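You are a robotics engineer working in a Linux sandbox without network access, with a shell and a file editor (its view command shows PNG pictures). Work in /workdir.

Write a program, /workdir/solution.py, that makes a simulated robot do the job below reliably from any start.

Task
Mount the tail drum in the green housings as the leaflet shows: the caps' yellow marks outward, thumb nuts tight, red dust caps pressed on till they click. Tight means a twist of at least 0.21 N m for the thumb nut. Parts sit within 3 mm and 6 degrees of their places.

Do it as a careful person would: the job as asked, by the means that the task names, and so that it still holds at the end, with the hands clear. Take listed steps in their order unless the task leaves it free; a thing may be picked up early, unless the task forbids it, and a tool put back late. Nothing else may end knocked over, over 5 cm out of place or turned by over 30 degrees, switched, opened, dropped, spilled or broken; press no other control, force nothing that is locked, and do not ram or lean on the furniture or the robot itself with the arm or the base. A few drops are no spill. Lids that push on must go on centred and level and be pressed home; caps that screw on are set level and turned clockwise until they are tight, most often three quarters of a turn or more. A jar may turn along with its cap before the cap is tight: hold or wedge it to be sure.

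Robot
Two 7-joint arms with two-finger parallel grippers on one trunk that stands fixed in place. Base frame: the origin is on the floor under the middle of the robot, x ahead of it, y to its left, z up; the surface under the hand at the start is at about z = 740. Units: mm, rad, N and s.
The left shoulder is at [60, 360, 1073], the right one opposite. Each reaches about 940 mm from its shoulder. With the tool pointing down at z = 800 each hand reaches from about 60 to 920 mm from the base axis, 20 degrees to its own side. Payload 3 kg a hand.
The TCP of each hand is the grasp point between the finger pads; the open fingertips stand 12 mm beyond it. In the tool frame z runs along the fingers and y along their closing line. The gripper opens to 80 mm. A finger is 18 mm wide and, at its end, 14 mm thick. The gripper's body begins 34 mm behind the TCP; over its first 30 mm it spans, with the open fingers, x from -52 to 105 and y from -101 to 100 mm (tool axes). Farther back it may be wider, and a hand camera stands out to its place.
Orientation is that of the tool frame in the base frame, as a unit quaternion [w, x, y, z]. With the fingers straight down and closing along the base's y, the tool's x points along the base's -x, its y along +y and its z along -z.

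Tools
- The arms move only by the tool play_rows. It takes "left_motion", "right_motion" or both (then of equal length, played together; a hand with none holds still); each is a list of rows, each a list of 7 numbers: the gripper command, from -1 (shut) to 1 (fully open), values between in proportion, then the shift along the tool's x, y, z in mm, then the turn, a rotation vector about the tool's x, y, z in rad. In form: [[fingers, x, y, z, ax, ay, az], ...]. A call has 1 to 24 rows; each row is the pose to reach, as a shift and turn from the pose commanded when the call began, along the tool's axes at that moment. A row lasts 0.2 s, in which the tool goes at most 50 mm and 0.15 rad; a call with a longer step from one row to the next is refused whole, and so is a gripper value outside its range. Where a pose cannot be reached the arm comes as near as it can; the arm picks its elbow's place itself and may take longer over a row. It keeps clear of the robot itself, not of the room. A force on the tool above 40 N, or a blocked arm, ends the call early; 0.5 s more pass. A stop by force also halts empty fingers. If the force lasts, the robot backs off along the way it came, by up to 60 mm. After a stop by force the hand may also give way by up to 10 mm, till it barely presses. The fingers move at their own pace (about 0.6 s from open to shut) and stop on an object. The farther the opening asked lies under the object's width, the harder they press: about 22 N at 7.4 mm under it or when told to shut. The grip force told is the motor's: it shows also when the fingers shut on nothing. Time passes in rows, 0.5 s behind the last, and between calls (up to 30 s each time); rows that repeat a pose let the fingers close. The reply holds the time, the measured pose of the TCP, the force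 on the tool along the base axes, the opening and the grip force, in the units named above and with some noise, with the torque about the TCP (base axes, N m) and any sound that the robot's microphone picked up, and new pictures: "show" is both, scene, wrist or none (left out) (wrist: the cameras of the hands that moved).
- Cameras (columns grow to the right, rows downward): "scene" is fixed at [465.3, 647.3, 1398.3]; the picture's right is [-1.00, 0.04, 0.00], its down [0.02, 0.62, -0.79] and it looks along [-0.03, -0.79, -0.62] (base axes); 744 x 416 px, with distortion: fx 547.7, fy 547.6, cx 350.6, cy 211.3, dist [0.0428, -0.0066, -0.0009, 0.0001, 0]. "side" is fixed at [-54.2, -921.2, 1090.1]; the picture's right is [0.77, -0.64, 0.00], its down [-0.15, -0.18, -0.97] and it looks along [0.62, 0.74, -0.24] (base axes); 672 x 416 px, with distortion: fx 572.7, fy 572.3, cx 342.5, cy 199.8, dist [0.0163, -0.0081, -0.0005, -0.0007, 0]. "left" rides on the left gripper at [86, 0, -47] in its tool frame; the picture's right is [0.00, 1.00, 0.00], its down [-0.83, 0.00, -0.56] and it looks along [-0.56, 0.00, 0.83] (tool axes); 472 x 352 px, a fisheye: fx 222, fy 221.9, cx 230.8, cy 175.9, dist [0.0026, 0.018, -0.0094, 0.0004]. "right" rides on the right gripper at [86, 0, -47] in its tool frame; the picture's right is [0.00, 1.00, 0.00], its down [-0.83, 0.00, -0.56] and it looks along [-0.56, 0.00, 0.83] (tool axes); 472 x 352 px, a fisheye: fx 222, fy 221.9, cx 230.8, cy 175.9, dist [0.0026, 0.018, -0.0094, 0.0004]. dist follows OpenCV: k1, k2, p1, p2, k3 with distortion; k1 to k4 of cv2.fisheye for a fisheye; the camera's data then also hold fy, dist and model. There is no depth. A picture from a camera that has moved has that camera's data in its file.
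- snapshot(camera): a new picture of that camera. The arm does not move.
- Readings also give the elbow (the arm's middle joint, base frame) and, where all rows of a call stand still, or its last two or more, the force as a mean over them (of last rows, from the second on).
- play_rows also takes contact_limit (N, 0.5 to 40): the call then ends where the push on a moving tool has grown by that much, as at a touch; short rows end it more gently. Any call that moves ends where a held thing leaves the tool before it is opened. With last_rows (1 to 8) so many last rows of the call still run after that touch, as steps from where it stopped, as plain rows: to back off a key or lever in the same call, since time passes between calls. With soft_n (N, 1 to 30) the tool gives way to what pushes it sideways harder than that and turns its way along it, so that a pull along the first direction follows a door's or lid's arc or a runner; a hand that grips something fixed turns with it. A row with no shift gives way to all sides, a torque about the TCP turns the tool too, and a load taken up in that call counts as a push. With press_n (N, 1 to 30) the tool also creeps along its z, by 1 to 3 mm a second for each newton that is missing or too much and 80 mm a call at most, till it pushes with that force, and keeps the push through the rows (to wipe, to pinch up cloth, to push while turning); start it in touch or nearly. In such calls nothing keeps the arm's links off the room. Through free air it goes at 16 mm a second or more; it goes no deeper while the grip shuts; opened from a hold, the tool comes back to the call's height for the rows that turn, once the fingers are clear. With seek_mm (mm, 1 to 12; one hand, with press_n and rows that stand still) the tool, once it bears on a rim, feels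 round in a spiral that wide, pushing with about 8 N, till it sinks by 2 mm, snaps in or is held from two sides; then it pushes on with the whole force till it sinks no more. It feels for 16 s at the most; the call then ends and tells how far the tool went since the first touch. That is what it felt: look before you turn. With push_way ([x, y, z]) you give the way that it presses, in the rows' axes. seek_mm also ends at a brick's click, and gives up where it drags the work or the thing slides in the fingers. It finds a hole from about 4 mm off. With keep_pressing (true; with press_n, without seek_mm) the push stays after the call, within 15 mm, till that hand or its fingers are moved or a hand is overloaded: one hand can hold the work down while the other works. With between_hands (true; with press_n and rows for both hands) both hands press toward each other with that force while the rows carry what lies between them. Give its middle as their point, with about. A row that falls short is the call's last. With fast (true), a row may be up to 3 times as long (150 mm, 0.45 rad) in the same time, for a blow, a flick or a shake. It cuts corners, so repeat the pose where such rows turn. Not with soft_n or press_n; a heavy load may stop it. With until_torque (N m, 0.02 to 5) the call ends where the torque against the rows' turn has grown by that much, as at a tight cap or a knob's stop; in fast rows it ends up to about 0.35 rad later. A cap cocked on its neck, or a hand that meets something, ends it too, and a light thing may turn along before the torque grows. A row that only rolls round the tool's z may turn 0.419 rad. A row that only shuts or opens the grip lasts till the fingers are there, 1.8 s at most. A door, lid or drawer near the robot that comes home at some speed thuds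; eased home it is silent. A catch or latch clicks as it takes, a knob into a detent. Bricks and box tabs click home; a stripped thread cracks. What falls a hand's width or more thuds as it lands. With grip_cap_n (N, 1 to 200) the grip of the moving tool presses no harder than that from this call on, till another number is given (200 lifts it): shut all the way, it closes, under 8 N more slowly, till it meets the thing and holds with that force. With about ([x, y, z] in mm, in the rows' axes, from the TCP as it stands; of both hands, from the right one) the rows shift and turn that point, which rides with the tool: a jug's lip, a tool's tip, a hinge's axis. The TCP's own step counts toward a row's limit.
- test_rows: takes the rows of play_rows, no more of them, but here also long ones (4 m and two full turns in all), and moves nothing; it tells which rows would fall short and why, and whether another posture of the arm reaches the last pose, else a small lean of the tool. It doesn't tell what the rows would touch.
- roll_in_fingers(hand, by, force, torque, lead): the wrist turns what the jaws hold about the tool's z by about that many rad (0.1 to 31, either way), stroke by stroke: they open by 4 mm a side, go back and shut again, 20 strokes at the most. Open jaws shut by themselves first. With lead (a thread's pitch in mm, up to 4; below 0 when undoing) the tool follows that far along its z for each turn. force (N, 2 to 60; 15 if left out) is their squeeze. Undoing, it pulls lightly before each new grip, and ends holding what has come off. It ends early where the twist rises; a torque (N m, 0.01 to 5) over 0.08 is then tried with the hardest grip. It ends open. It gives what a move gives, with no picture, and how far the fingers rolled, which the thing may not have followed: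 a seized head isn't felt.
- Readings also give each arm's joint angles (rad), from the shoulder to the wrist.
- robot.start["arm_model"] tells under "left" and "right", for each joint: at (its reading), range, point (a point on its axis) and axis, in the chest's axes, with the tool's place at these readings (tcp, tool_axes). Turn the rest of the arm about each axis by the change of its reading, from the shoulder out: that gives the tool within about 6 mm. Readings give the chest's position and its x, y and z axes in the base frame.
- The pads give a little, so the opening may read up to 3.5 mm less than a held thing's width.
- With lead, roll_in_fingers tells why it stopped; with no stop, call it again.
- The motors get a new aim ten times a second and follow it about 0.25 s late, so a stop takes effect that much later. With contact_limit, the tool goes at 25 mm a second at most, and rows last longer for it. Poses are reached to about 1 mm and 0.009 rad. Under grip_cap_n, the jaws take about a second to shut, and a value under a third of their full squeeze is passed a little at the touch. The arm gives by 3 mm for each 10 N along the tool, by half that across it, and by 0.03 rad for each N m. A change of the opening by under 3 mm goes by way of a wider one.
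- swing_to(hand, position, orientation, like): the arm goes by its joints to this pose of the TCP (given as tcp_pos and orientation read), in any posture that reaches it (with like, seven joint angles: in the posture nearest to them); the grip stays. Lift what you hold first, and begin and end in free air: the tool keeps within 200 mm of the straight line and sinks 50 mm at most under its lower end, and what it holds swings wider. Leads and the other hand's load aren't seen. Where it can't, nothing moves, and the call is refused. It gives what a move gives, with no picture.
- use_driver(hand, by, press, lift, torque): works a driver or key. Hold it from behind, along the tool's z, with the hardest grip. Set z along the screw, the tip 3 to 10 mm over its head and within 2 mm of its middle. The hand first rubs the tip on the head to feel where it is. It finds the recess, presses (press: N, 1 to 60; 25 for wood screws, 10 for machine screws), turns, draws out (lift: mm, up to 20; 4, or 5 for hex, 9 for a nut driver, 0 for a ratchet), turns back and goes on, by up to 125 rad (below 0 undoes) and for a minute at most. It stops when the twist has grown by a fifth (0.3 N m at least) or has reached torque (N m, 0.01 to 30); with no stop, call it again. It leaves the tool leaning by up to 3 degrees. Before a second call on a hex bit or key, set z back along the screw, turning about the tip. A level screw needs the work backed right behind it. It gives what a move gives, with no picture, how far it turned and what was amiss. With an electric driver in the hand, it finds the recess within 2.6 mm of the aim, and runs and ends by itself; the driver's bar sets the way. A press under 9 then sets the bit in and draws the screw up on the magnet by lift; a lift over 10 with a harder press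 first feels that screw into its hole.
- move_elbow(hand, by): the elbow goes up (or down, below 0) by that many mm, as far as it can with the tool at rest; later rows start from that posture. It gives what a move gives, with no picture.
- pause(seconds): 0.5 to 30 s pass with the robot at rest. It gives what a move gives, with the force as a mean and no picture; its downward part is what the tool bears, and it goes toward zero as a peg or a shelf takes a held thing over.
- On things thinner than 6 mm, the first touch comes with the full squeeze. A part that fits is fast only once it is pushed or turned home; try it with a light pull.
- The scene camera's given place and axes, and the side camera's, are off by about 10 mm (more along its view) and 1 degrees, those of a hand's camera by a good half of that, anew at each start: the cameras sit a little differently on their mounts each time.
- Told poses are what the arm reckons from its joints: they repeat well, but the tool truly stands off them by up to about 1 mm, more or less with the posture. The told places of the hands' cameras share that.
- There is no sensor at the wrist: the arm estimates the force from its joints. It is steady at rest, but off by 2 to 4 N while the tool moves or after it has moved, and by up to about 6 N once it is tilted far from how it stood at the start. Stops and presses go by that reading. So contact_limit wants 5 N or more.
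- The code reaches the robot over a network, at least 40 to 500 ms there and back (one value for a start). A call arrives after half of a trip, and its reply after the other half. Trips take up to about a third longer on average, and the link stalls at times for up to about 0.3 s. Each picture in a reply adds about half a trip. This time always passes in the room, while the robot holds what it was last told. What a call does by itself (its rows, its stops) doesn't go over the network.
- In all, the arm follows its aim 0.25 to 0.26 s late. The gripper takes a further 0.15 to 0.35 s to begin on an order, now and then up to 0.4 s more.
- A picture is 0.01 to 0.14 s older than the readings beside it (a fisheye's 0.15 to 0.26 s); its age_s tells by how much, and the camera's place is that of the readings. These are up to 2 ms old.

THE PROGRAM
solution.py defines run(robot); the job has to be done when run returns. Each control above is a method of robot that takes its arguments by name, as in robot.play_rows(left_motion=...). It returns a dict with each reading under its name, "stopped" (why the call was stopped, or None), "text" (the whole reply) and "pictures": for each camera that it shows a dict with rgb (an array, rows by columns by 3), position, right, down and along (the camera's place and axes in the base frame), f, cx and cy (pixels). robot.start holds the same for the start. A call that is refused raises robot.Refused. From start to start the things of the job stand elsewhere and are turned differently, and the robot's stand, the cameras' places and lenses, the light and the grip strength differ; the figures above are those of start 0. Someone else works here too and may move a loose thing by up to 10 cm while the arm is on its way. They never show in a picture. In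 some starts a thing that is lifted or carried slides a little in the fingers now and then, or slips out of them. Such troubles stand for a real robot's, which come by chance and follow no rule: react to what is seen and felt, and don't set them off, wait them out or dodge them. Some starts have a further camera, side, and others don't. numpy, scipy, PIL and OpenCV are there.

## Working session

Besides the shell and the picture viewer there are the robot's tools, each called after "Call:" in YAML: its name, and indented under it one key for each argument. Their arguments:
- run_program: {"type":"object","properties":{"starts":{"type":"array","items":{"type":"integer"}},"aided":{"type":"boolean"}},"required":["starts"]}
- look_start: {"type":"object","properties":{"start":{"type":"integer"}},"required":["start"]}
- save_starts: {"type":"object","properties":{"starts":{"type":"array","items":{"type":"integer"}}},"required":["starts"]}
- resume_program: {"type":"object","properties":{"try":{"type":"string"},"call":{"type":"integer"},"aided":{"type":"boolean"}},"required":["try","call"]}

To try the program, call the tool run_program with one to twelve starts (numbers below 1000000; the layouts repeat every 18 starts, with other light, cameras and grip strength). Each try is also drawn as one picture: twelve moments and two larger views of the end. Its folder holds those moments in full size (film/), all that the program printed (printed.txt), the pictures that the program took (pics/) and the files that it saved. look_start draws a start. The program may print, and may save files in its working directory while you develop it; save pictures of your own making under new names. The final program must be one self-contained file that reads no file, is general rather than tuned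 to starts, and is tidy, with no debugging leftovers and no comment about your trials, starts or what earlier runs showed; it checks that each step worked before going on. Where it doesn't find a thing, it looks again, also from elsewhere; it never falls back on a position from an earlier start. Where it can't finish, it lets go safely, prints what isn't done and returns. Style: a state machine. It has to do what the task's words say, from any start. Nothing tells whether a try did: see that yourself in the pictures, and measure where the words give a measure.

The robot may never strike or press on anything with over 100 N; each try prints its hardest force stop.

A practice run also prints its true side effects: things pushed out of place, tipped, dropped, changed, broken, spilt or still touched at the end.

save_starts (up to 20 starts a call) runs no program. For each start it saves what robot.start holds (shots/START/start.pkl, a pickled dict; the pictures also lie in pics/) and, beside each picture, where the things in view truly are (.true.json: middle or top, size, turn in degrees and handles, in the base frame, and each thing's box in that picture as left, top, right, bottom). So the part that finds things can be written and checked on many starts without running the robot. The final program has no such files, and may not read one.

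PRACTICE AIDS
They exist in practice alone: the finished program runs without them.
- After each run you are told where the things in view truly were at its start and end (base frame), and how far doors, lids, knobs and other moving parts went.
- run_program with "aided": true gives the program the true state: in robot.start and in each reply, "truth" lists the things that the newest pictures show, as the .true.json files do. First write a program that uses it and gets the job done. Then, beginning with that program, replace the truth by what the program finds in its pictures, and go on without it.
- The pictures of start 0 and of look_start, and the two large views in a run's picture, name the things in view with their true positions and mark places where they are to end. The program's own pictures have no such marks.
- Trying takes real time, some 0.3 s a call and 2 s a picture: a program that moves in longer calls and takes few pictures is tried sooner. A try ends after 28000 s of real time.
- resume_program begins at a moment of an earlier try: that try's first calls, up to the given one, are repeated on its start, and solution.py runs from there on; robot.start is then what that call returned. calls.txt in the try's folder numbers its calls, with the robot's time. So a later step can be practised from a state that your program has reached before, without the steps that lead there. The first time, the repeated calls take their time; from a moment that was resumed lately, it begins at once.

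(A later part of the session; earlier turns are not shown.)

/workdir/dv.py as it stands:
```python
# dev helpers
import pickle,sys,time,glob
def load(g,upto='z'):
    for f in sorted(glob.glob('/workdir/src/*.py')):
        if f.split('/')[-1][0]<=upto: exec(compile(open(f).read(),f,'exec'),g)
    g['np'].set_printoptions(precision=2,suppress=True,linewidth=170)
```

```bash
cd /workdir && cat src/h_hands.py src/i_drum.py
```

```text
# ---------------------------------------------------------------- taking things and putting them down

GOOD_SIGHT = 0.3            # the merit of a part that is surely seen
AWKWARD = 4.5


class Hands:
    """Both arms at the bench: they look round, take parts and carry them over to each other."""

    def __init__(self, robot):
        self.link = Link(robot)
        self.arms, self.bench = self.link.arms, None

    def other(self, arm):
        return self.arms[arm is self.arms[0]]

    def look_from(self, poses):
        """Takes both arms to these poses, or as near as they reach, and gives their views."""
        return self.link.play({arm: arm.route(arm.nearest(pose), CRUISE - 40) for arm, pose in zip(self.arms, poses)}, True)

    def locate_base(self):
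        views = []
        for x, y in ((480, 230), (620, 330), (380, 160)):
            views += self.look_from([Pose([x, arm.sign * y, BENCH + 280], down(0, 10 * DEG)) for arm in self.arms])
            base = find_base(views)
            if base:
                return base.pose
        raise Trouble("the base with the green housings is not in sight")

    def calibrate(self, base):
        """Finds how each camera sits on its hand, from looks at the wood on either side of the base."""
        stops = ((50, 18, 50, -45), (50, 0, -50, 45), (-20, 15, -35, -60), (-20, 0, 35, 60),
                 (-95, 18, -65, 0), (-95, 0, 65, 0), (-165, 15, 0, 65), (-165, 0, 0, -65))
        pending = list(self.arms)
        for ahead, aside in ((-110, 240), (-20, 270)):
            centres = [np.array([*(base.p[:2] + [ahead, arm.sign * aside]), BENCH + 135]) for arm in self.arms]
            views = [self.look_from([Pose(centre + [dx, arm.sign * dy, 0], down(arm.sign * yaw * DEG, pitch * DEG))
                                     for arm, centre in zip(self.arms, centres)]) for yaw, pitch, dx, dy in stops]
            for arm, own, centre in zip(self.arms, zip(*views), centres):
                error = mount_error(own, centre) if arm in pending else None
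                if error:
                    arm.camera_error = error
                    pending.remove(arm)
            if not pending:
                return
        raise Trouble("the hand cameras could not be calibrated")

    def look_round(self, arms, wanted, round_number=0):
        """Looks over the bench from above, each round from other places, and finds the base and these parts."""
        views, shift = [], (0, 45, -45)[round_number % 3]
        for arm in arms:
            arm.unwind()
        for ahead, sideways in ((-130, 115), (60, 115), (60, -115), (-130, -115)):
            poses = {arm: Pose([*(self.bench.base.p[:2] + [ahead + shift, 235 * arm.sign + sideways]), BENCH + 260],
                               down(0, 15 * DEG)) for arm in arms}
            if len(arms) == 1:
                self.make_way(arms[0], poses[arms[0]].p)
            views += self.link.play({arm: arm.route(arm.nearest(pose)) for arm, pose in poses.items()}, True)
        base = find_base(views)
        if base and base.support > 0.3:
            self.bench.base = base.pose
        self.bench.leaflet = self.link.leaflet = find_leaflet(views, self.bench.base) or self.bench.leaflet
        self.bench.take_stock(views, wanted)

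    def make_way(self, arm, spot):
        """Takes the other arm out of the way of work at this spot."""
        other = self.other(arm)
        if other.holds("drum"):
            wanted = other.sign * (spot[1] - other.pose.p[1]) + 240
            if wanted > 10:
                other.move(other.pose.shifted(other.sign * wanted * EY), step=30)
        else:
            aside = other.home.shifted(other.sign * max(0, other.sign * (spot[1] - other.home.p[1]) + 350) * EY)
            if norm(other.pose.p - aside.p) > 20:
                other.travel(aside)

    def stand_clear(self):
        """Lifts the hands and takes them to their own sides, first the one that is at work."""
        for arm in sorted(self.arms, key=lambda arm: arm.sign * arm.pose.p[1]):
            arm.rise()
            if not arm.holds("drum") and arm.sign * arm.pose.p[1] < 200:
                arm.travel(arm.home)

    def sight(self, arm, part, view):
        """Renews the part's pose from a close view, seeking round about if it has been moved."""
        seen = max((appraise(part.kind, part.pose, [view], off) for off in (3, 5)), key=lambda seen: seen.merit)
        if seen.merit < GOOD_SIGHT:
            spot = part.pose.p * [1, 1, 0] + (BENCH + 190) * EZ
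            yaw = heading(spot - arm.shoulder)
            views = [arm.travel(arm.nearest(Pose(spot + 40 * side * level(yaw + np.pi / 2), down(yaw, 10 * DEG))), look=True)
                     for side in (-1, 1)]
            seen = self.bench.find_again(part, views + [view])
        if seen is None:
            self.bench.loose.remove(part)
            raise Trouble(f"a {part.kind} is not where it was")
        part.pose, part.merit = seen.pose, seen.merit

    def pick(self, grasp):
        """Takes the part and lifts it; False if it has to be tried in another way."""
        arm, part, expected = grasp.arm, grasp.part, grasp.part.pose
        self.make_way(arm, grasp.tool.p)
        arm.set_opening(grasp.opening)
        path = arm.plan(grasp.tool @ Pose(-HOVER * EZ), onward=[grasp.tool])
        if path is None:
            self.bench.failed.append((arm, grasp.tool))
            return False
        first = arm.play(path, look=True)
        self.bench.remember([first])
        self.sight(arm, part, first)
        change = part.pose @ expected.inv
        if arm.look() is not first or not part.pose.near(expected, 8, 12):
            return False
        tool = change @ grasp.tool
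        arm.move(tool @ Pose(-(HOVER - 5) * EZ))
        second = arm.feel(tool, look=True)
        spread = [1.5, 1.5, 0.6, 0.5, 0.5, 0.01 if part.round else 2]
        lying = fit(part.shape, part.pose, [first, second], spread).pose
        in_place = fit(part.shape, lying, [second], spread, reaches=(2, 1.5)).support > 0.25
        if in_place and norm(arm.pose.p - tool.p) < 3.5:
            arm.fingers(0)
            if abs(arm.width - grasp.width + 1) < 3:
                self.bench.loose.remove(part)
                arm.take_up(Part(part.kind, between_pads(second.tool.inv @ lying)), grasp.to_mount)
                arm.move(arm.pose.shifted(30 * EZ), step=10)
                return True
            arm.fingers(grasp.opening)
        self.bench.failed.append((arm, tool))
        arm.move(tool @ Pose(-HOVER * EZ), step=20)
        return False

    def best_grasp(self, kind, parts, takers, gone=()):
        """A grasp to mount one of these parts, or else one to move it if it lies badly for the takers."""
        grasps = self.bench.grasps(parts, takers, gone=gone)[:1]
        if not grasps or grasps[0].cost > AWKWARD:
            free = [arm for arm in self.arms if not arm.held]
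            grasps += self.bench.grasps(parts, free, to_mount=False)[:1]
        if not grasps:
            raise Trouble(f"no {kind} is seen within reach")
        return min(grasps, key=lambda grasp: grasp.cost - 2 * grasp.to_mount)

    def bring_near(self, part, taker, gone):
        """Moves a part to a free place if the taker cannot take it well where it lies once some things are gone."""
        for _ in range(6):
            grasp = self.best_grasp(part.kind, [part], [taker], gone)
            if grasp.to_mount:
                return
            if self.pick(grasp):
                self.put_down(grasp.arm, taker)
                return
        raise Trouble(f"a {part.kind} could not be moved")

    def fetch(self, kind, takers, suits=lambda part: True):
        """Has one of these arms take a part of this kind as it has to be mounted, and gives that arm."""
        for _ in range(10):
            for arm in self.arms:
                if arm.holds(kind) and arm in takers and arm.ready_to_mount:
                    return arm
                if arm.held and not (arm.holds("drum") and arm.ready_to_mount):
                    self.put_down(arm, takers[0])
            self.pick(self.best_grasp(kind, list(filter(suits, self.bench.lying(kind))), takers))
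        raise Trouble(f"no {kind} could be taken")

    def put_down(self, arm, taker):
        """Sets what the arm holds on bare bench, where and as the taker can take it well."""
        kind, bench = arm.held.kind, self.bench

        def cost(tool):
            part = Part(kind, tool @ arm.held.pose)
            later = [0] if part.round else [grasp.cost for grasp in bench.grasps([part], [taker])]
            return bench.awkwardness(arm, tool, min(80.0, round(arm.width + 12))) + min(later + [10])

        spots = bench.free_spots(SHAFT_END if kind == "drum" else max(SIZES[kind]), [arm, taker])
        for tolerated in (1, 2, 3, 4, 6, 10):
            spot, spots = spots[0], spots[np.linalg.norm(spots - spots[0], axis=1) > 50]
            tool = min((resting_tool(arm.held, spot, yaw) for yaw in np.arange(0, 360, 30) * DEG), key=cost)
            if cost(tool) > 1 + tolerated:
                continue
            self.make_way(arm, tool.p)
            view = arm.travel(tool.shifted(HOVER * EZ), look=True, step=30)
            held = arm.check_hold(view)
            below = view.project(spot + SIZES[kind][0] * np.pad(FAN, ((0, 0), (0, 1))))
            if sample(view.clear - view.bare_wood, below).mean() < 0.4:
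                lowest = (tool @ held)(arm.held.shape.cloud)[:, 2].min()
                tool = tool.shifted((BENCH - lowest - 0.3) * EZ)
                arm.move(tool.shifted(12 * EZ), step=20)
                arm.feel(tool)
                bench.loose.append(Part(kind, arm.pose @ held))
                arm.let_go()
                arm.move(arm.pose @ Pose(-HOVER * EZ), step=15)
                return
        raise Trouble(f"there is no room to set the {kind} down")


def resting_tool(held, spot, yaw):
    """The tool's pose, pointing about down and turned by this yaw, in which what it holds rests level on the spot."""
    axis = DOWN @ held.pose.axis
    flat = np.sign(axis[2]) * EZ if held.upright else unit(axis * [1, 1, 0])
    R = turn(yaw * EZ) @ turn_between(axis, flat) @ DOWN
    below = (Pose(R=R) @ held.pose)(held.shape.cloud)[:, 2].min()
    return Pose(spot - R @ held.pose.p * [1, 1, 0] - below * EZ, R)


def between_pads(pose):
    """A part's pose in the tool's axes once the pads have centred and squared it."""
    square = max(pose.R.T, key=lambda axis: abs(axis[1]))
    if abs(pose.axis[1]) < 0.5 and abs(square[1]) < 0.98:
        spin = turn_between(pose.axis, unit(pose.axis * [1, 0, 1]))
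    else:
        spin = turn_between(square, np.sign(square[1]) * EY)
    return Pose(pose.p * [1, 0, 1], spin @ pose.R)


# ---------------------------------------------------------------- building the drum in the air

NEAR, FAR = -1, 1           # the ends of the shaft, as seen from the robot
SHAFT_END, DRUM_END, FINGER_SIDE = SIZES["shaft"][1], SIZES["drum"][1], 9.0
RING_ORDER = [(kind, end) for kind in RINGS for end in (NEAR, FAR)]
STICK_OUT = -8.0            # the shaft's middle while its near tip has to show beyond each ring
FLUSH = 0.8                 # the shaft's middle when its near tip is flush with the bearing
BEARINGS_APART = 146.0      # between their middles, so that they pass the housings' lips
STATION_POSTURE = [-0.2, 0.4, 0.6, 2.2, 1.75, 1.2, -1.05]
CHAMFERS = {"shaft": 2.0, "bearing": 0.8}
AIM_OFFSETS = ((0, 0), (-1.2, 0), (1.2, 0), (0, 1.2), (0, -1.2), (-2.4, 0), (2.4, 0))   # level and upright, try by try


def likeness(a, b):
    """1 for two equal pictures, 0 for two that have nothing in common."""
    return 1 - np.mean((a - b) ** 2) / (a.var() + b.var() + (a.mean() - b.mean()) ** 2 + 20)


class Stack:
    """The drum, held level in one hand, while the other hand feeds parts onto its axis from the opposite side.

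    The shaft slides freely in the drum, so a ring that misses it pushes it along without any force being felt.
    The holder's camera therefore watches the near end, and a ring is let go only if that end has stayed.
    """

    def __init__(self, hands):
        self.hands, (self.holder, self.feeder) = hands, hands.arms
        self.shaft = None               # where the shaft's middle is along the axis
        self.rings = {}                 # the same for each ring, by its kind and end
        self.mismatch = np.zeros(3)     # from where the holder reckons the drum to where the feeder does
        self.end_on, self.misses = False, 0

    def station(self):
        """The holder's pose between the arms; for a ring that is held flat it turns the far end toward the feeder."""
        sign = self.holder.sign
        R = down(-sign * 100 * DEG) if self.end_on else down(0, 0, -sign * np.pi / 2)
        return Pose([max(510, self.hands.bench.base.p[0] - 110), 0, BENCH + 245], R)

    def settle(self):
        """Takes the bare drum to the station in a posture from which the holder can later go on without a swing."""
        place = self.station()
        self.holder.travel(Pose(place.p + 120 * self.holder.sign * EY, DOWN), step=30)
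        self.holder.swing(place, STATION_POSTURE)

    def present(self):
        """Brings the drum to the station and gives its pose."""
        holder, place = self.holder, self.station()
        if not holder.pose.near(place, 5, 3):
            holder.travel(place, place.p[2] - 10, look=True, step=30)
        return self.drum_pose(holder.look())

    def drum_pose(self, view):
        """The drum's pose in the holder's view, with its axis toward the far end."""
        def forward(held):
            return view.tool @ Pose.along(held.p, held.axis * np.sign(-held.axis[0]))
        return forward(self.holder.check_hold(view, self.pieces(forward(self.holder.held.pose), "drum")))

    def pieces(self, drum, but=None):
        """The shapes and poses of the drum and of all that is on it."""
        offsets = [("drum", 0.0), ("shaft", self.shaft)] + [(kind, at) for (kind, _), at in self.rings.items()]
        return [(SHAPES[kind], drum @ Pose(at * EZ)) for kind, at in offsets if at is not None and kind != but]

    def strip(self, radius, places):
        """The holder's picture of a cylinder round the axis, a row for each of these places along it."""
        view = self.holder.look()
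        drum = self.drum_pose(view)
        arc = np.array([radius * level(heading(drum.inv(view.pose.p)) + angle) for angle in np.linspace(-55, 55, 25) * DEG])
        return sample(view.opponent, view.project(drum(arc + places[:, None, None] * EZ)))

    def near_end_shift(self):
        """How far the chamfer of the outermost piece at the near end is off its place, or None if it is not seen."""
        kind = "bearing" if ("bearing", NEAR) in self.rings else "shaft"
        radius, half = SIZES[kind]
        shifts = np.arange(4.5, -5, -0.25)
        strip = self.strip(radius, self.rings.get(("bearing", NEAR), self.shaft) - half + CHAMFERS[kind] + shifts)
        change = np.linalg.norm(np.roll(strip, -1, 0) - np.roll(strip, 1, 0), axis=-1).mean(1) / (strip[..., 0].mean(1) + 40)
        edges = shifts[(change == ndimage.maximum_filter1d(change, 5)) & (change > 0.05) & (np.abs(shifts) < 3.1)]
        return edges[0] if len(edges) else None

    def near_tip(self, margin=0.0):
        """The brightness round the shaft's near tip; beyond a bearing it takes in the room that the tip would enter."""
        beyond = 3.5 if ("bearing", NEAR) in self.rings else -0.5
        places = self.shaft - SHAFT_END + np.arange(3.5 + margin, -beyond - margin - 0.1, -0.25)
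        return self.strip(SIZES["shaft"][0], places)[..., 0]

    def tip_stayed(self, earlier):
        now = self.near_tip(1.5)
        return max(likeness(before, now[k:k + len(before)]) for before in earlier for k in range(len(now) - len(before) + 1)) > 0.7

    def feeding_pose(self, held, drum, at):
        """The feeder's pose that has the held part on the axis, this far from the drum's middle."""
        entry = -np.sign(at) * drum.axis
        R = down(heading(drum.axis), 0, self.holder.sign * np.pi / 2)
        lead = R @ held.axis
        lead *= np.sign(held.axis[2] if abs(held.axis[2]) > 0.7 else lead @ entry)
        R = turn_between(lead, entry) @ R
        return Pose(drum(at * EZ) - R @ held.p, R)

    def meet(self, held, end):
        """Brings first the feeder and then the drum to the station; gives the drum's pose for the feeder."""
        self.end_on = abs(held.axis[2]) > 0.7
        place = self.station()
        gate = self.feeding_pose(held, Pose.along(place.p, -place.R[:, 0]), 60 * end) @ Pose(-170 * EZ)
        if not self.feeder.pose.near(gate, 220, 20):
            self.feeder.travel(gate, gate.p[2] - 10)
        return self.present().shifted(self.mismatch)

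    def come_in(self, ready, drum, end):
        """Takes the feeder from beside the drum to a pose just beyond an end, the last of the way along the axis."""
        outside = ready.shifted(8 * end * drum.axis)
        corner = outside @ Pose(-55 * EZ)
        self.feeder.play(between(self.feeder.pose, corner, 30) + between(corner, outside, 15) + [outside] * 2)
        self.feeder.move(ready, step=4, look=True)

    def withdraw(self, drum, end, length=10):
        """Takes the feeder off along the axis and then back."""
        clear = self.feeder.pose.shifted(end * length * drum.axis)
        self.feeder.play(between(self.feeder.pose, clear, 8) + between(clear, clear @ Pose(-80 * EZ), 30))

    def aim(self, drum, end, mouth):
        """Lines the held part up with the axis as the feeder's own camera sees it; gives the axis and the hold."""
        feeder, half = self.feeder, SIZES[self.feeder.held.kind][1]
        R = self.feeding_pose(feeder.held.pose, drum, end).R
        beside = drum(mouth * EZ) - 55 * R[:, 2]
        views = [feeder.move(Pose(beside + rise * EZ, R), step=30, look=True) for rise in (38, -38)]
        holds = [feeder.check_hold(view) for view in views]
        held = Pose((holds[0].p + holds[1].p) / 2 if norm(holds[0].p - holds[1].p) < 1 else holds[1].p, holds[1].R)
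        holder = [(hand_shape(self.holder.width), self.holder.pose)]
        seen = Fit(drum, 0.0, 0)
        for _ in range(2):
            seen = fit(SHAPES["drum"], seen.pose, views, [2.5, 2.5, 2.5, 0.2, 0.2, 0.01], drum.R,
                       self.pieces(seen.pose, "drum") + holder)
        if seen.support < 0.3:
            raise Trouble("the drum is not seen in the other hand")
        self.mismatch, axis = self.mismatch + seen.pose.p - drum.p, seen.pose
        if self.shaft is not None:
            along = Pose(self.shaft * EZ)
            axis = fit(SHAPES["shaft"], axis @ along, views, [0.7, 0.7, 0.7, 0.1, 0.1, 0.01], axis.R,
                       self.pieces(axis, "shaft") + holder, reaches=(3, 2, 1.5, 1.5)).pose @ along.inv
        axis = axis @ Pose([*AIM_OFFSETS[self.misses % len(AIM_OFFSETS)], 0])
        self.come_in(self.feeding_pose(held, axis, mouth + end * (half + 4)), axis, end)
        return axis, held

    def feed(self, held, axis, at, force=10.0):
        """Moves the held part along the axis to this place, or until it bears; gives where it got to."""
        self.feeder.feel(self.feeding_pose(held, axis, at), force, slack=4)
        return axis.inv((self.feeder.pose @ held).p)[2]

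    def note_miss(self):
        self.misses += 1
        if self.misses % len(AIM_OFFSETS) == 0:
            raise Trouble(f"the {self.feeder.held.kind} does not find its way in")

    def insert_shaft(self):
        """Tries to feed the shaft into the drum as far as the fingers allow, and lets it go there."""
        axis, held = self.aim(self.meet(self.feeder.held.pose, NEAR), NEAR, -DRUM_END)
        reached = self.feed(held, axis, -(DRUM_END + FINGER_SIDE + 5))
        if reached < -SHAFT_END:
            self.withdraw(axis, NEAR, max(reached + DRUM_END + SHAFT_END, 0) + 8)
            self.note_miss()
            return
        self.shaft, self.misses = reached, 0
        self.feeder.let_go()
        self.withdraw(axis, NEAR)

    def set_shaft(self):
        """Pushes the shaft to its place for the next ring, and looks that it is there."""
        flush = ("bearing", NEAR) in self.rings
        wanted = FLUSH if flush else STICK_OUT
        for doubt in (-20, 20, -20, 20, 0):
            if abs(self.shaft - wanted) > 2:
                self.push_shaft(wanted)
            shift = self.near_end_shift()
            if shift is None:
                self.shaft += doubt
            elif flush:
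                self.rings["bearing", NEAR] += shift
                return
            else:
                self.shaft += shift
                if abs(self.shaft - wanted) <= 2:
                    return
        raise Trouble("the shaft's end is not seen where it should be")

    def push_shaft(self, wanted):
        """Pushes the shaft along with the edge of a fingertip; a bearing at its near end comes to lie flush."""
        if self.feeder.held and self.feeder.held.upright:
            self.hands.put_down(self.feeder, self.feeder)
        end = np.sign(self.shaft - wanted)
        edge = Pose.along([end * FINGER_SIDE, self.feeder.width / 2 + 9, 11], end * EX + 0.14 * EZ)
        drum = self.meet(edge, end)
        self.come_in(self.feeding_pose(edge, drum, self.shaft + end * (SHAFT_END + 6)), drum, end)
        self.feed(edge, drum, wanted + end * (SHAFT_END - 1.5 * (wanted == FLUSH)), 10)
        self.withdraw(drum, end)
        self.shaft = wanted
        if ("bearing", NEAR) in self.rings:
            self.rings["bearing", NEAR] = wanted - SHAFT_END + SIZES["bearing"][1]

    def thread(self, end):
        """Tries to thread the ring that the feeder holds onto this end, and lets it go if it has passed."""
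        kind, tip = self.feeder.held.kind, self.shaft + end * SHAFT_END
        half = SIZES[kind][1]
        if kind == "spacer":
            at = end * (DRUM_END + half + 0.5)
        else:
            at = tip + half + 5 if end == NEAR else self.rings["bearing", NEAR] + BEARINGS_APART
        drum = self.meet(self.feeder.held.pose, end)
        earlier = [self.near_tip()]
        axis, held = self.aim(drum, end, tip)
        earlier.append(self.near_tip())
        reached = self.feed(held, axis, at)
        depth = end * (tip - reached) + half
        if depth < half + 1 or not self.tip_stayed(earlier):
            self.withdraw(axis, end, depth + 6)
            self.shaft -= end * max(depth, 3)
            self.note_miss()
            return
        self.misses = 0
        self.feeder.let_go()
        self.withdraw(axis, end)
        self.rings[kind, end] = reached
```

```bash
cd /workdir && cat src/j_mount.py src/k_job.py
```

```text
# ---------------------------------------------------------------- work on the base

ALONG_AXIS = Pose.along((0, 0, 0), EY).R
SEAT_Y = {"drum": 0.0, "shaft": 0.0, "spacer": 51.0, "bearing": 71.0, "disc": GROOVE_Y}
QUARTERS = np.arange(4) * np.pi / 2
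NUT_PITCH, NUT_OPENING = 1.25, 2 * (SIZES["nut"][0] + PLAY)
STROKE = [0.38, 0.72, *np.linspace(0.8, 0.9, 10)]   # it runs out gently, since a swing back would undo the nut
SPINNING_GRIP, DEEP_GRIP = 13.0, 7.5    # the TCP's heights over a nut that is being turned
THREAD_START = 7.7                      # a nut's height over its seat when it first meets the thread
TIGHT = 0.21                            # N m


@dataclass(frozen=True)
class Seat:
    """A part's place on the base; side is 1 for the left housing, stud is 1 for the far stud."""
    kind: str
    side: int = 0
    stud: int = 0

    def __str__(self):
        return " ".join(filter(None, [("", "left", "right")[self.side], ("", "far", "near")[self.stud], self.kind]))

    @property
    def pose(self):
        """In the base's axes."""
        if self.kind == "cap":
            return Pose([0, self.side * HOUSING_Y, 0], turn((self.side < 0) * np.pi * EZ))
        if self.kind == "nut":
            return Pose([self.stud * STUD_X, self.side * HOUSING_Y, FLANGE + SIZES["nut"][1]])
        if self.kind == "dust cap":
            return Pose([0, self.side * HOUSING_Y, NIPPLE_TOP - 2.3])
        return Pose([0, self.side * SEAT_Y[self.kind], 0], ALONG_AXIS)


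class Site:
    """One arm's work at one place on the base, guided by the base as that arm's camera sees it."""

    def __init__(self, hands, arm, place, yaws):
        self.bench, self.arm, self.place = hands.bench, arm, place
        self.views, self.held = [], arm.held and arm.held.pose
        self.bench.level_base()
        tools = [Pose(self.target.p + 30 * EZ, self.bench.base.R @ down(yaw)) for yaw in yaws]
        self.R = min(tools, key=arm.strain).R
        hands.make_way(arm, self.target.p)

    @property
    def target(self):
        return self.bench.base @ self.place

    def tool(self, height):
        """The tool's pose that has the held part, or else the TCP, this far over the place."""
        target = self.target.shifted(height * EZ)
        if not self.arm.held:
            return Pose(target.p, self.R)
        if self.arm.held.kind == "cap":
            return target @ self.held.inv
        axis = self.R @ self.held.axis
        R = turn_between(axis * np.sign(axis @ target.axis), target.axis) @ self.R
        return Pose(target.p - R @ self.held.p, R)

    def look_at(self, height, carried=lambda view: []):
        """Goes to this height over the place, and renews the base's pose and the held part's."""
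        arm, bench, goal = self.arm, self.bench, self.tool(height)
        near = arm.pose.near(goal.shifted((arm.pose.p - goal.p)[2] * EZ), 20, 12)
        view = arm.move(goal, step=20, look=True) if near else arm.travel(goal, look=True, step=35)
        if arm.held:
            self.held = arm.check_hold(view, carried(view))
        view.screens += carried(view)
        self.views = self.views[-1:] + [view]
        for views, reaches in ((self.views, (5, 4, 3, 2, 1.5, 1.5)), ([view], (14, 11, 8, 6, 4, 3, 2, 1.5))):
            seen = fit(BASE, bench.base, views, [reaches[0] / 2] * 2 + [1.5, 0.3, 0.3, reaches[0] / 8],
                       screens=bench.on_seats(), reaches=reaches)
            if seen.support > 0.38:
                bench.base, self.views = seen.pose, views
                return
        raise Trouble("the base is not seen where it was")

    def line_up(self, height):
        """Settles exactly over the place at this height."""
        for _ in range(3):
            goal = self.tool(height)
            if norm((self.arm.pose.p - goal.p)[:2]) < 0.3:
                break
            self.arm.move(goal, step=10)

    def height(self):
        """How far the held part is over its place."""
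        return ((self.arm.pose @ self.held).p - self.target.p)[2]

    def lower(self, enough, force=10.0, deepest=-3.0):
        """Lowers the held part until it bears, and feels round for the way in if that is too high."""
        arm = self.arm
        arm.feel(self.tool(deepest), force, slack=enough - deepest)
        if self.height() > enough:
            arm.play([arm.pose] * 2, press_n=force, seek_mm=3)
        if self.height() > enough:
            stuck = self.height()
            self.leave()
            raise Trouble(f"the {arm.held.kind} stopped {stuck:.0f} mm over its seat")

    def leave(self):
        self.arm.move(self.arm.pose.shifted(60 * EZ), step=15)

    def find(self, seat, spread, shift=(0, 0, 0)):
        """How far a part is off its seat in the latest view, along the base's axes; None if it is not there."""
        base = self.bench.base
        seen = fit(SHAPES[seat.kind], base @ seat.pose.shifted(shift), self.views[-1:], spread, base.R,
                   self.bench.on_seats(but=seat) + [(BASE, base)])
        return base.inv(seen.pose.p) - seat.pose.p if seen.support > 0.4 else None

    def confirm(self, seat, height, spread, within=3.0):
        """Looks whether a part sits on its seat, and notes it as mounted."""
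        for extra in (0, 25, -12):
            self.look_at(height + extra)
            off = self.find(seat, spread)
            if off is not None and norm(off) < within:
                self.bench.mounted.add(seat)
                return
        raise Trouble(f"the {seat} is not seen on its seat")


def seat_drum(hands, stack):
    """Lowers the drum with its bearings into the housings."""
    arm = stack.holder
    stack.feeder.travel(stack.feeder.home, arm.pose.p[2] - 10)
    between_lips = (stack.rings["bearing", NEAR] + stack.rings["bearing", FAR]) / 2
    site = Site(hands, arm, Seat("drum").pose.shifted(arm.sign * between_lips * EY), [-arm.sign * np.pi / 2])
    arm.travel(site.tool(150), arm.pose.p[2], step=30)
    for height in (80, 28):
        site.look_at(height, lambda view: stack.pieces(stack.drum_pose(view), "drum"))
    site.line_up(25)
    site.lower(2.5)
    arm.let_go()
    site.leave()
    hands.bench.mounted |= {Seat("shaft")} | {Seat(kind, side) for kind in RINGS for side in (-1, 1)}


def confirm_drum(hands, arm):
    site = Site(hands, arm, Seat("drum").pose, [-arm.sign * np.pi / 2])
    site.confirm(Seat("drum"), 70, [0.5, 3, 2, 1, 0.01, 1], within=6)


def push_bearing(hands, arm, side):
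    """Pushes a bearing, and the shaft's end with it, in against the housing's lip to clear the groove."""
    seat = Seat("bearing", side)
    site = Site(hands, arm, Pose([0, side * (SHAFT_END + FINGER_SIDE), 7.5]), [-side * np.pi / 2, side * np.pi / 2][:1 + (arm.sign != side)])
    arm.set_opening(0)
    site.look_at(55)
    for force, within in ((12, 1.0), (14, 1.8), (18, 2.5)):
        outward = side * hands.bench.base.R[:, 1]
        beside = 14 * outward
        arm.move(site.tool(30).shifted(beside), step=15)
        arm.feel(site.tool(0).shifted(beside))
        arm.feel(site.tool(0).shifted(-2 * outward), force, slack=5)
        arm.move(arm.pose.shifted(5 * outward))
        site.look_at(55)
        off = site.find(seat, [0.3, 3, 0.3, 0.3, 0.3, 0.3], shift=side * EY)
        if off is not None and side * off[1] < within:
            return
    raise Trouble(f"the {seat} does not go in against its lip")


def mount_disc(hands, arm, seat):
    """Sets the disc into its groove until the fingers meet the bearing, and lets it settle."""
    site = Site(hands, arm, seat.pose, [0, np.pi])
    for height in (85, 48):
        site.look_at(height)
    site.line_up(46)
    site.lower(10, TOUCH, deepest=2)
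    arm.let_go(2.5)
    site.leave()
    site.confirm(seat, 70, [1, 1, 3, 2, 0.01, 2])


def mount_cap(hands, arm, seat):
    """Lowers the cap over both studs, its yellow marks outward."""
    site = Site(hands, arm, seat.pose, [0, np.pi])
    for height in (85, STUD_TOP + 7):
        site.look_at(height)
    site.line_up(STUD_TOP + 4)
    site.lower(2.5)
    arm.let_go(3)
    site.leave()
    site.confirm(seat, 90, [1, 1, 2, 2, 2, 2])
    if marks_outward(site.target, site.views[-1:]).R[:, 1] @ site.target.R[:, 1] < 0:
        hands.bench.mounted.remove(seat)
        raise Trouble(f"the marks of the {seat} face inward")


def start_nut(hands, arm, seat):
    """Sets the nut on its stud, down to where the thread begins."""
    site = Site(hands, arm, seat.pose, QUARTERS)
    for height in (65, 23):
        site.look_at(height)
    site.line_up(19)
    site.lower(THREAD_START + 3, 8)
    arm.let_go()
    hands.bench.mounted.add(seat)


def tighten_nut(hands, arm, seat):
    """Spins a nut down its stud until it is seen on its seat and the wrist feels the twist; gives that twist.

    The fingers begin across their former grip, which squares a nut that has tipped between them.
    """
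    bench = hands.bench
    across = heading(bench.base.R.T @ arm.pose.R[:, 1])
    site = Site(hands, arm, seat.pose, [across, across + np.pi])
    arm.set_opening(42)
    site.look_at(THREAD_START + SPINNING_GRIP + 12)

    def nut_offset(expected):
        site.views = [arm.look()]
        found = [site.find(seat, [1, 1, 2.5, 2, 2, 0.01], shift=height * EZ) for height in (THREAD_START, 3.5, 0)]
        return np.median([off for off in found if off is not None] or [expected * EZ], 0)

    def reach_round(off):
        centre = bench.base(seat.pose.p + off * [1, 1, 0]) + (SPINNING_GRIP + np.clip(off[2], 0, 4)) * EZ
        arm.feel(Pose(centre, down(heading(-arm.pose.R[:, 0]))))

    off = nut_offset(THREAD_START)
    reach_round(off)
    arm.fingers(0)
    if arm.width < SIZES["nut"][0] + 6:
        bench.mounted.remove(seat)
        arm.fingers(42)
        raise Trouble(f"the {seat} is not on its stud")
    for twist in [TIGHT + 0.01] * 5 + [TIGHT] * 2 + [0.85 * TIGHT, 0.7 * TIGHT]:
        by = min(31, 2 * np.pi * max(off[2], 0) / NUT_PITCH + 4)
        reply = hands.link.call("roll_in_fingers", hand=arm.side, by=float(by), force=60, torque=twist, lead=NUT_PITCH)
        arm.set_opening(NUT_OPENING)
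        off = nut_offset(max(off[2] - 3.3, 0))
        if "torque asked" in (reply["stopped"] or "") and off[2] < 2:
            site.leave()
            return twist
        reach_round(off)
    site.leave()
    raise Trouble(f"the {seat} does not come tight")


def cinch_nut(hands, arm, seat):
    """Turns a tight nut on as far as the pads can, for a margin.

    They bear the most in a quick turn with the nut deep between them, where the cap leaves room only for short strokes.
    """
    site = Site(hands, arm, seat.pose, [0, np.pi])
    arm.set_opening(NUT_OPENING)
    site.look_at(35)
    start = site.tool(DEEP_GRIP) @ Pose(R=turn(-STROKE[-1] / 2 * EZ))
    for _ in range(8):
        arm.move(Pose(arm.pose.p, start.R))
        arm.feel(start)
        arm.fingers(0)
        if abs(arm.width - 2 * SIZES["nut"][0]) > 3:
            arm.fingers(NUT_OPENING)
            raise Trouble(f"the fingers do not close round the {seat}")
        arm.play([arm.pose @ Pose(R=turn(angle * EZ)) for angle in STROKE])
        arm.fingers(NUT_OPENING)
    site.leave()


def mount_dust_cap(hands, arm, seat):
    """Presses the dust cap onto the nipple until it snaps."""
    site = Site(hands, arm, seat.pose, QUARTERS)
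    for height in (60, 20):
        site.look_at(height)
    site.line_up(15)
    hands.link.sounds = ""
    site.lower(4, 12)
    if not hands.link.snapped:
        arm.feel(site.tool(-8), 20, slack=10)
    if not hands.link.snapped and site.height() > 1:
        site.leave()
        raise Trouble(f"the {seat} did not click")
    arm.let_go()
    site.leave()
    site.confirm(seat, 40, [1, 1, 3, 2, 2, 0.01])


# ---------------------------------------------------------------- the job

SIDES = (1, -1)
NUTS = [Seat("nut", side, stud) for side in SIDES for stud in (-1, 1)]
TRIES_PER_STEP, TRIES_IN_ALL = 4, 20


class State(Enum):
    SURVEY = "finding the base and the parts"
    DRUM = "taking up the drum"
    SHAFT = "putting the shaft through the drum"
    RINGS = "putting on the spacers and bearings"
    SEAT = "setting the drum into the housings"
    DISCS = "fitting the end discs"
    CAPS = "fitting the caps"
    NUTS = "fitting and tightening the thumb nuts"
    DUST_CAPS = "pressing on the dust caps"
    INSPECT = "the last look at the work"
    RECOVER = "looking round again"
    FINISH = "letting go and clearing the hands"
    END = "nothing"


class Job:
    """The state machine: each state does one piece of work, checks it, and names the next state."""

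    def __init__(self, robot):
        self.hands = Hands(robot)
        self.stack = Stack(self.hands)
        self.tight, self.inspected, self.troubles = set(), False, []
        self.states = {
            State.SURVEY: self.survey, State.DRUM: self.take_drum, State.SHAFT: self.insert_shaft,
            State.RINGS: self.thread_ring, State.SEAT: self.seat_drum, State.DISCS: self.fit_disc,
            State.CAPS: self.fit_cap, State.NUTS: self.fit_nut, State.DUST_CAPS: self.fit_dust_cap,
            State.INSPECT: self.inspect, State.RECOVER: self.recover, State.FINISH: self.finish,
        }

    def run(self):
        state = State.SURVEY
        while state is not State.END:
            try:
                state = self.states[state]() or self.due()
            except Trouble as trouble:
                print(f"While {state.value}: {trouble}.")
                state = self.after_trouble(state)

    def after_trouble(self, state):
        self.troubles.append((self.due(), self.progress()))
        if state is State.FINISH:
            return State.END
        if self.troubles.count(self.troubles[-1]) > TRIES_PER_STEP or len(self.troubles) > TRIES_IN_ALL:
            return State.FINISH
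        return State.RECOVER if self.hands.bench else State.SURVEY

    # ---- what is done and what is left

    def progress(self):
        bench = self.hands.bench
        return len(bench.mounted) + len(self.tight) if bench and bench.mounted else len(self.stack.rings)

    def empty_seats(self, kind):
        return [Seat(kind, side) for side in SIDES if Seat(kind, side) not in self.hands.bench.mounted]

    def left_to_do(self):
        """The states whose work is not done, in the leaflet's order."""
        bench, stack = self.hands.bench, self.stack
        if bench is None:
            return [state for state in State if state not in (State.RECOVER, State.FINISH, State.END)]
        loose = Seat("shaft") not in bench.mounted
        open_work = {
            State.DRUM: loose and not stack.holder.holds("drum"),
            State.SHAFT: loose and stack.shaft is None,
            State.RINGS: loose and len(stack.rings) < 4,
            State.SEAT: Seat("drum") not in bench.mounted,
            State.DISCS: self.empty_seats("disc"),
            State.CAPS: self.empty_seats("cap"),
            State.NUTS: len(self.tight) < len(NUTS),
            State.DUST_CAPS: self.empty_seats("dust cap"),
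            State.INSPECT: not self.inspected,
        }
        return [state for state, is_open in open_work.items() if is_open]

    def due(self):
        return (self.left_to_do() + [State.FINISH])[0]

    def still_loose(self):
        """How many parts of each kind should lie on the bench."""
        used = [seat.kind for seat in self.hands.bench.mounted] + [arm.held.kind for arm in self.hands.arms if arm.held]
        if "shaft" not in used:
            used += [kind for kind, _ in self.stack.rings] + ["shaft"] * (self.stack.shaft is not None)
        return {kind: count - used.count(kind) for kind, count in COUNTS.items()}

    def arms_for(self, seat):
        """The arms that can work at this seat with ease, that of its own side first."""
        arms = sorted(self.hands.arms, key=lambda arm: -arm.sign * seat.side)
        tool = Pose(self.hands.bench.base(seat.pose.p) + 20 * EZ, DOWN)
        return arms[:1] + [arm for arm in arms[1:] if arm.stretch(tool) < FULL_STRETCH - 35]

    # ---- the states

    def survey(self):
        base = self.hands.locate_base()
        self.hands.calibrate(base)
        self.hands.bench = Bench(base)
        self.hands.look_round(self.hands.arms, COUNTS)

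    def take_drum(self):
        hands, stack = self.hands, self.stack
        for kind in ("shaft", *RINGS):
            if len(hands.bench.lying(kind)) < self.still_loose()[kind]:
                raise Trouble(f"a {kind} is not in sight")
            for part in hands.bench.lying(kind):
                hands.bring_near(part, stack.feeder, gone=hands.bench.lying("drum") + hands.bench.lying("shaft"))
        hands.fetch("drum", [stack.holder])
        stack.settle()
        stack.present()

    def insert_shaft(self):
        self.hands.fetch("shaft", [self.stack.feeder])
        self.stack.insert_shaft()

    def thread_ring(self):
        stack = self.stack
        kind, end = next(place for place in RING_ORDER if place not in stack.rings)
        stack.set_shaft()
        self.hands.fetch(kind, [stack.feeder], lambda part: end == FAR or not part.upright)
        stack.thread(end)

    def seat_drum(self):
        if self.stack.holder.holds("drum"):
            seat_drum(self.hands, self.stack)
        confirm_drum(self.hands, self.stack.holder)

    def fit_disc(self):
        """The first disc then backs its bearing while the second bearing is pushed in."""
        seat = self.empty_seats("disc")[0]
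        arms = self.arms_for(seat)
        for arm in [arm for arm in arms if not arm.held][:1]:
            push_bearing(self.hands, arm, seat.side)
        mount_disc(self.hands, self.hands.fetch("disc", arms), seat)

    def fit_cap(self):
        seat = self.empty_seats("cap")[0]
        mount_cap(self.hands, self.hands.fetch("cap", self.arms_for(seat)), seat)

    def fit_nut(self):
        seat = next(seat for seat in NUTS if seat not in self.tight)
        arm = self.arms_for(seat)[0]
        if seat not in self.hands.bench.mounted:
            arm = self.hands.fetch("nut", self.arms_for(seat))
            start_nut(self.hands, arm, seat)
        twist = tighten_nut(self.hands, arm, seat)
        cinch_nut(self.hands, arm, seat)
        if twist < TIGHT:
            print(f"The fingers slip on the {seat} at about {twist:.2f} N m; it is as tight as they can turn it.")
        self.tight.add(seat)

    def fit_dust_cap(self):
        seat = self.empty_seats("dust cap")[0]
        mount_dust_cap(self.hands, self.hands.fetch("dust cap", self.arms_for(seat)), seat)

    def inspect(self):
        """Looks over each housing; what is not on its seat becomes open work again."""
        mounted = self.hands.bench.mounted
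        for side in SIDES:
            arm = self.arms_for(Seat("cap", side))[0]
            site = Site(self.hands, arm, Seat("cap", side).pose, [-side * np.pi / 2])
            arm.set_opening(80)
            for seat in [seat for seat in mounted if seat.side == side and seat.kind in ("nut", "dust cap")]:
                mounted.remove(seat)
                self.tight.discard(seat)
                site.confirm(seat, 100, [1, 1, 2, 2, 2, 0.01])
                self.tight |= {seat} & set(NUTS)
        self.inspected = True

    def recover(self):
        """Lifts the hands clear and looks anew for the base and for the parts that are left."""
        hands, stack = self.hands, self.stack
        hands.stand_clear()
        if stack.holder.holds("drum"):
            wanted = {kind: count for kind, count in self.still_loose().items() if kind in ("shaft", *RINGS)}
            hands.look_round([stack.feeder], wanted, len(self.troubles))
        else:
            self.stack = Stack(hands)
            hands.look_round(hands.arms, self.still_loose(), len(self.troubles))

    def finish(self):
        left = self.left_to_do()
        print("Not done: " + "; ".join(state.value for state in left) + "." if left else "The tail drum is mounted.")
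        self.hands.stand_clear()
        for arm in reversed(self.hands.arms):
            if arm.held:
                self.hands.put_down(arm, arm)
            arm.travel(arm.home)
        return State.END


def run(robot):
    Job(robot).run()
```

```bash
cd /workdir && ls runs | tr '\n' ' ' && echo && grep -H "slipped" runs/*/printed.txt | cut -c1-190 | head -50; cat br.py; cat lc.py; cat ed.py
```

```text
002_start0 003_start0 004_start0 005_start0 005_start1 005_start2 005_start3 005_start4 005_start5 005_start6 005_start7 005_start8 006_start10 006_start11 006_start12 006_start13 006_start14 006_start15 006_start16 006_start17 006_start9 007_start0 008_start0 008_start1 008_start16 008_start3 009_start0 010_start0 011_start0 012_start0 013_start0 014_start0 015_start0 016_start0 017_start0 017_start1 017_start2 017_start4 017_start5 018_start0 019_start0 020_start0 021_start0 021_start15 021_start3 021_start5 021_start8 022_start6 023_start0 023_start15 023_start3 023_start5 023_start6 024_start0 024_start15 024_start3 024_start5 024_start6 025_start0 026_start19 026_start20 026_start21 026_start24 026_start26 026_start29 026_start30 026_start31 026_start33 026_start35 027_start36 027_start40 027_start41 027_start42 027_start43 027_start45 027_start46 027_start47 027_start50 027_start52 028_start40 029_start40 030_start40 031_start40 032_start40 033_start40 034_start40 035_start41 036_start40 037_start40 038_start40 039_start40 040_start40 041_start40 042_start40 
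runs/009_start0/printed.txt:    raise Trouble(f"the {kind} slipped out of the fingers")
runs/009_start0/printed.txt:<run_path>.Trouble: the drum slipped out of the fingers
runs/026_start19/printed.txt:TROUBLE While taking up the drum: the drum slipped out of the fingers. t130 call 48 views 34
runs/026_start19/printed.txt:TROUBLE While putting on the spacers and bearings: the spacer slipped out of the fingers. t288 call 114 views 65
runs/026_start24/printed.txt:TROUBLE While fitting the caps: the cap slipped out of the fingers. t448 call 226 views 103
runs/026_start31/printed.txt:TROUBLE While fitting and tightening the thumb nuts: the nut slipped out of the fingers. t508 call 248 views 110
runs/027_start36/printed.txt:TROUBLE While putting on the spacers and bearings: the spacer slipped out of the fingers. t126 call 58 views 40
runs/027_start41/printed.txt:TROUBLE While putting on the spacers and bearings: the spacer slipped out of the fingers. t214 call 105 views 49
runs/027_start41/printed.txt:TROUBLE While fitting and tightening the thumb nuts: the nut slipped out of the fingers. t587 call 328 views 128
runs/027_start42/printed.txt:TROUBLE While taking up the drum: the spacer slipped out of the fingers. t67 call 23 views 28
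runs/027_start42/printed.txt:TROUBLE While taking up the drum: the bearing slipped out of the fingers. t141 call 58 views 41
runs/027_start45/printed.txt:TROUBLE While putting on the spacers and bearings: the spacer slipped out of the fingers. t232 call 107 views 49
runs/027_start47/printed.txt:TROUBLE While fitting and tightening the thumb nuts: the nut slipped out of the fingers. t1180 call 382 views 132
import sys,glob,re
W=int(sys.argv[2]) if len(sys.argv)>2 else 150
for d in sorted(glob.glob('/workdir/runs/'+sys.argv[1]+'*'),key=lambda d:(d.split('/')[-1][:3],int(d.split('start')[-1]))):
    L=[l.rstrip() for l in open(d+'/printed.txt') if l.strip()]
    st=[l for l in L if l.startswith('STATE')]
    print('==',d.split('/')[-1],st[-1].split(' j ')[0] if st else '', 'picks',sum(l.startswith('pick') for l in L),'failed',sum(l.startswith('pick') and ' False ' in l for l in L))
    n={}
    for i,l in enumerate(L):
        m=re.search(r'^(TROUBLE|While|Not done|The tail|FERRY|UNREACH|MISS|AGAIN|Traceback|\w*Error)|SLID|heard: (?!snap)|above|blocked',l)
        if m:
            n[m[0]]=n.get(m[0],0)+1
            if n[m[0]]<=(7 if m[0]=='TROUBLE' else 4): print('  ',l[:W if m[0]!='FERRY' else 60])
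    print('   counts',n)
# load a checkpoint offline: J=lc('024_start3',14)
from dv import *; load(globals()); exec(open('/workdir/dv2.py').read())
import sys as _s
_src=open('/workdir/hook.py').read()
exec(_src[_src.index('def named'):_src.index('_run=globals')])
class _R:
    start=pickle.load(open('/workdir/shots/0/start.pkl','rb')); Refused=Exception
LOG={'robot':_R()}
def lc(run,n):
    import types
    m=types.ModuleType('x')
    d=named(); d['reply',]=LOG['robot'].start
    class U(pickle.Unpickler):
        def persistent_load(s,k): return d[k]
        def find_class(s,mod,name): return globals()[name] if name in globals() and mod not in('numpy','builtins') and not mod.startswith('numpy') else super().find_class(mod,name)
    return U(open(f'/workdir/runs/{run}/ck_{n}.pkl','rb')).load()
def rep(f,a,b,n=1):
    p='/workdir/src/'+f if not f.endswith('.py') or '/' not in f and f[1]=='_' else f
    s=open(p).read()
    assert s.count(a)>=1, ('missing',a[:80])
    assert n==0 or s.count(a)==n, ('count',s.count(a),a[:80])
    open(p,'w').write(s.replace(a,b))
def cut(f,a,b,new):
    """replace from the start of a up to (not including) b"""
    p='/workdir/src/'+f; s=open(p).read(); i=s.index(a); j=s.index(b,i+1) if b else len(s)
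    open(p,'w').write(s[:i]+new+s[j:])
```

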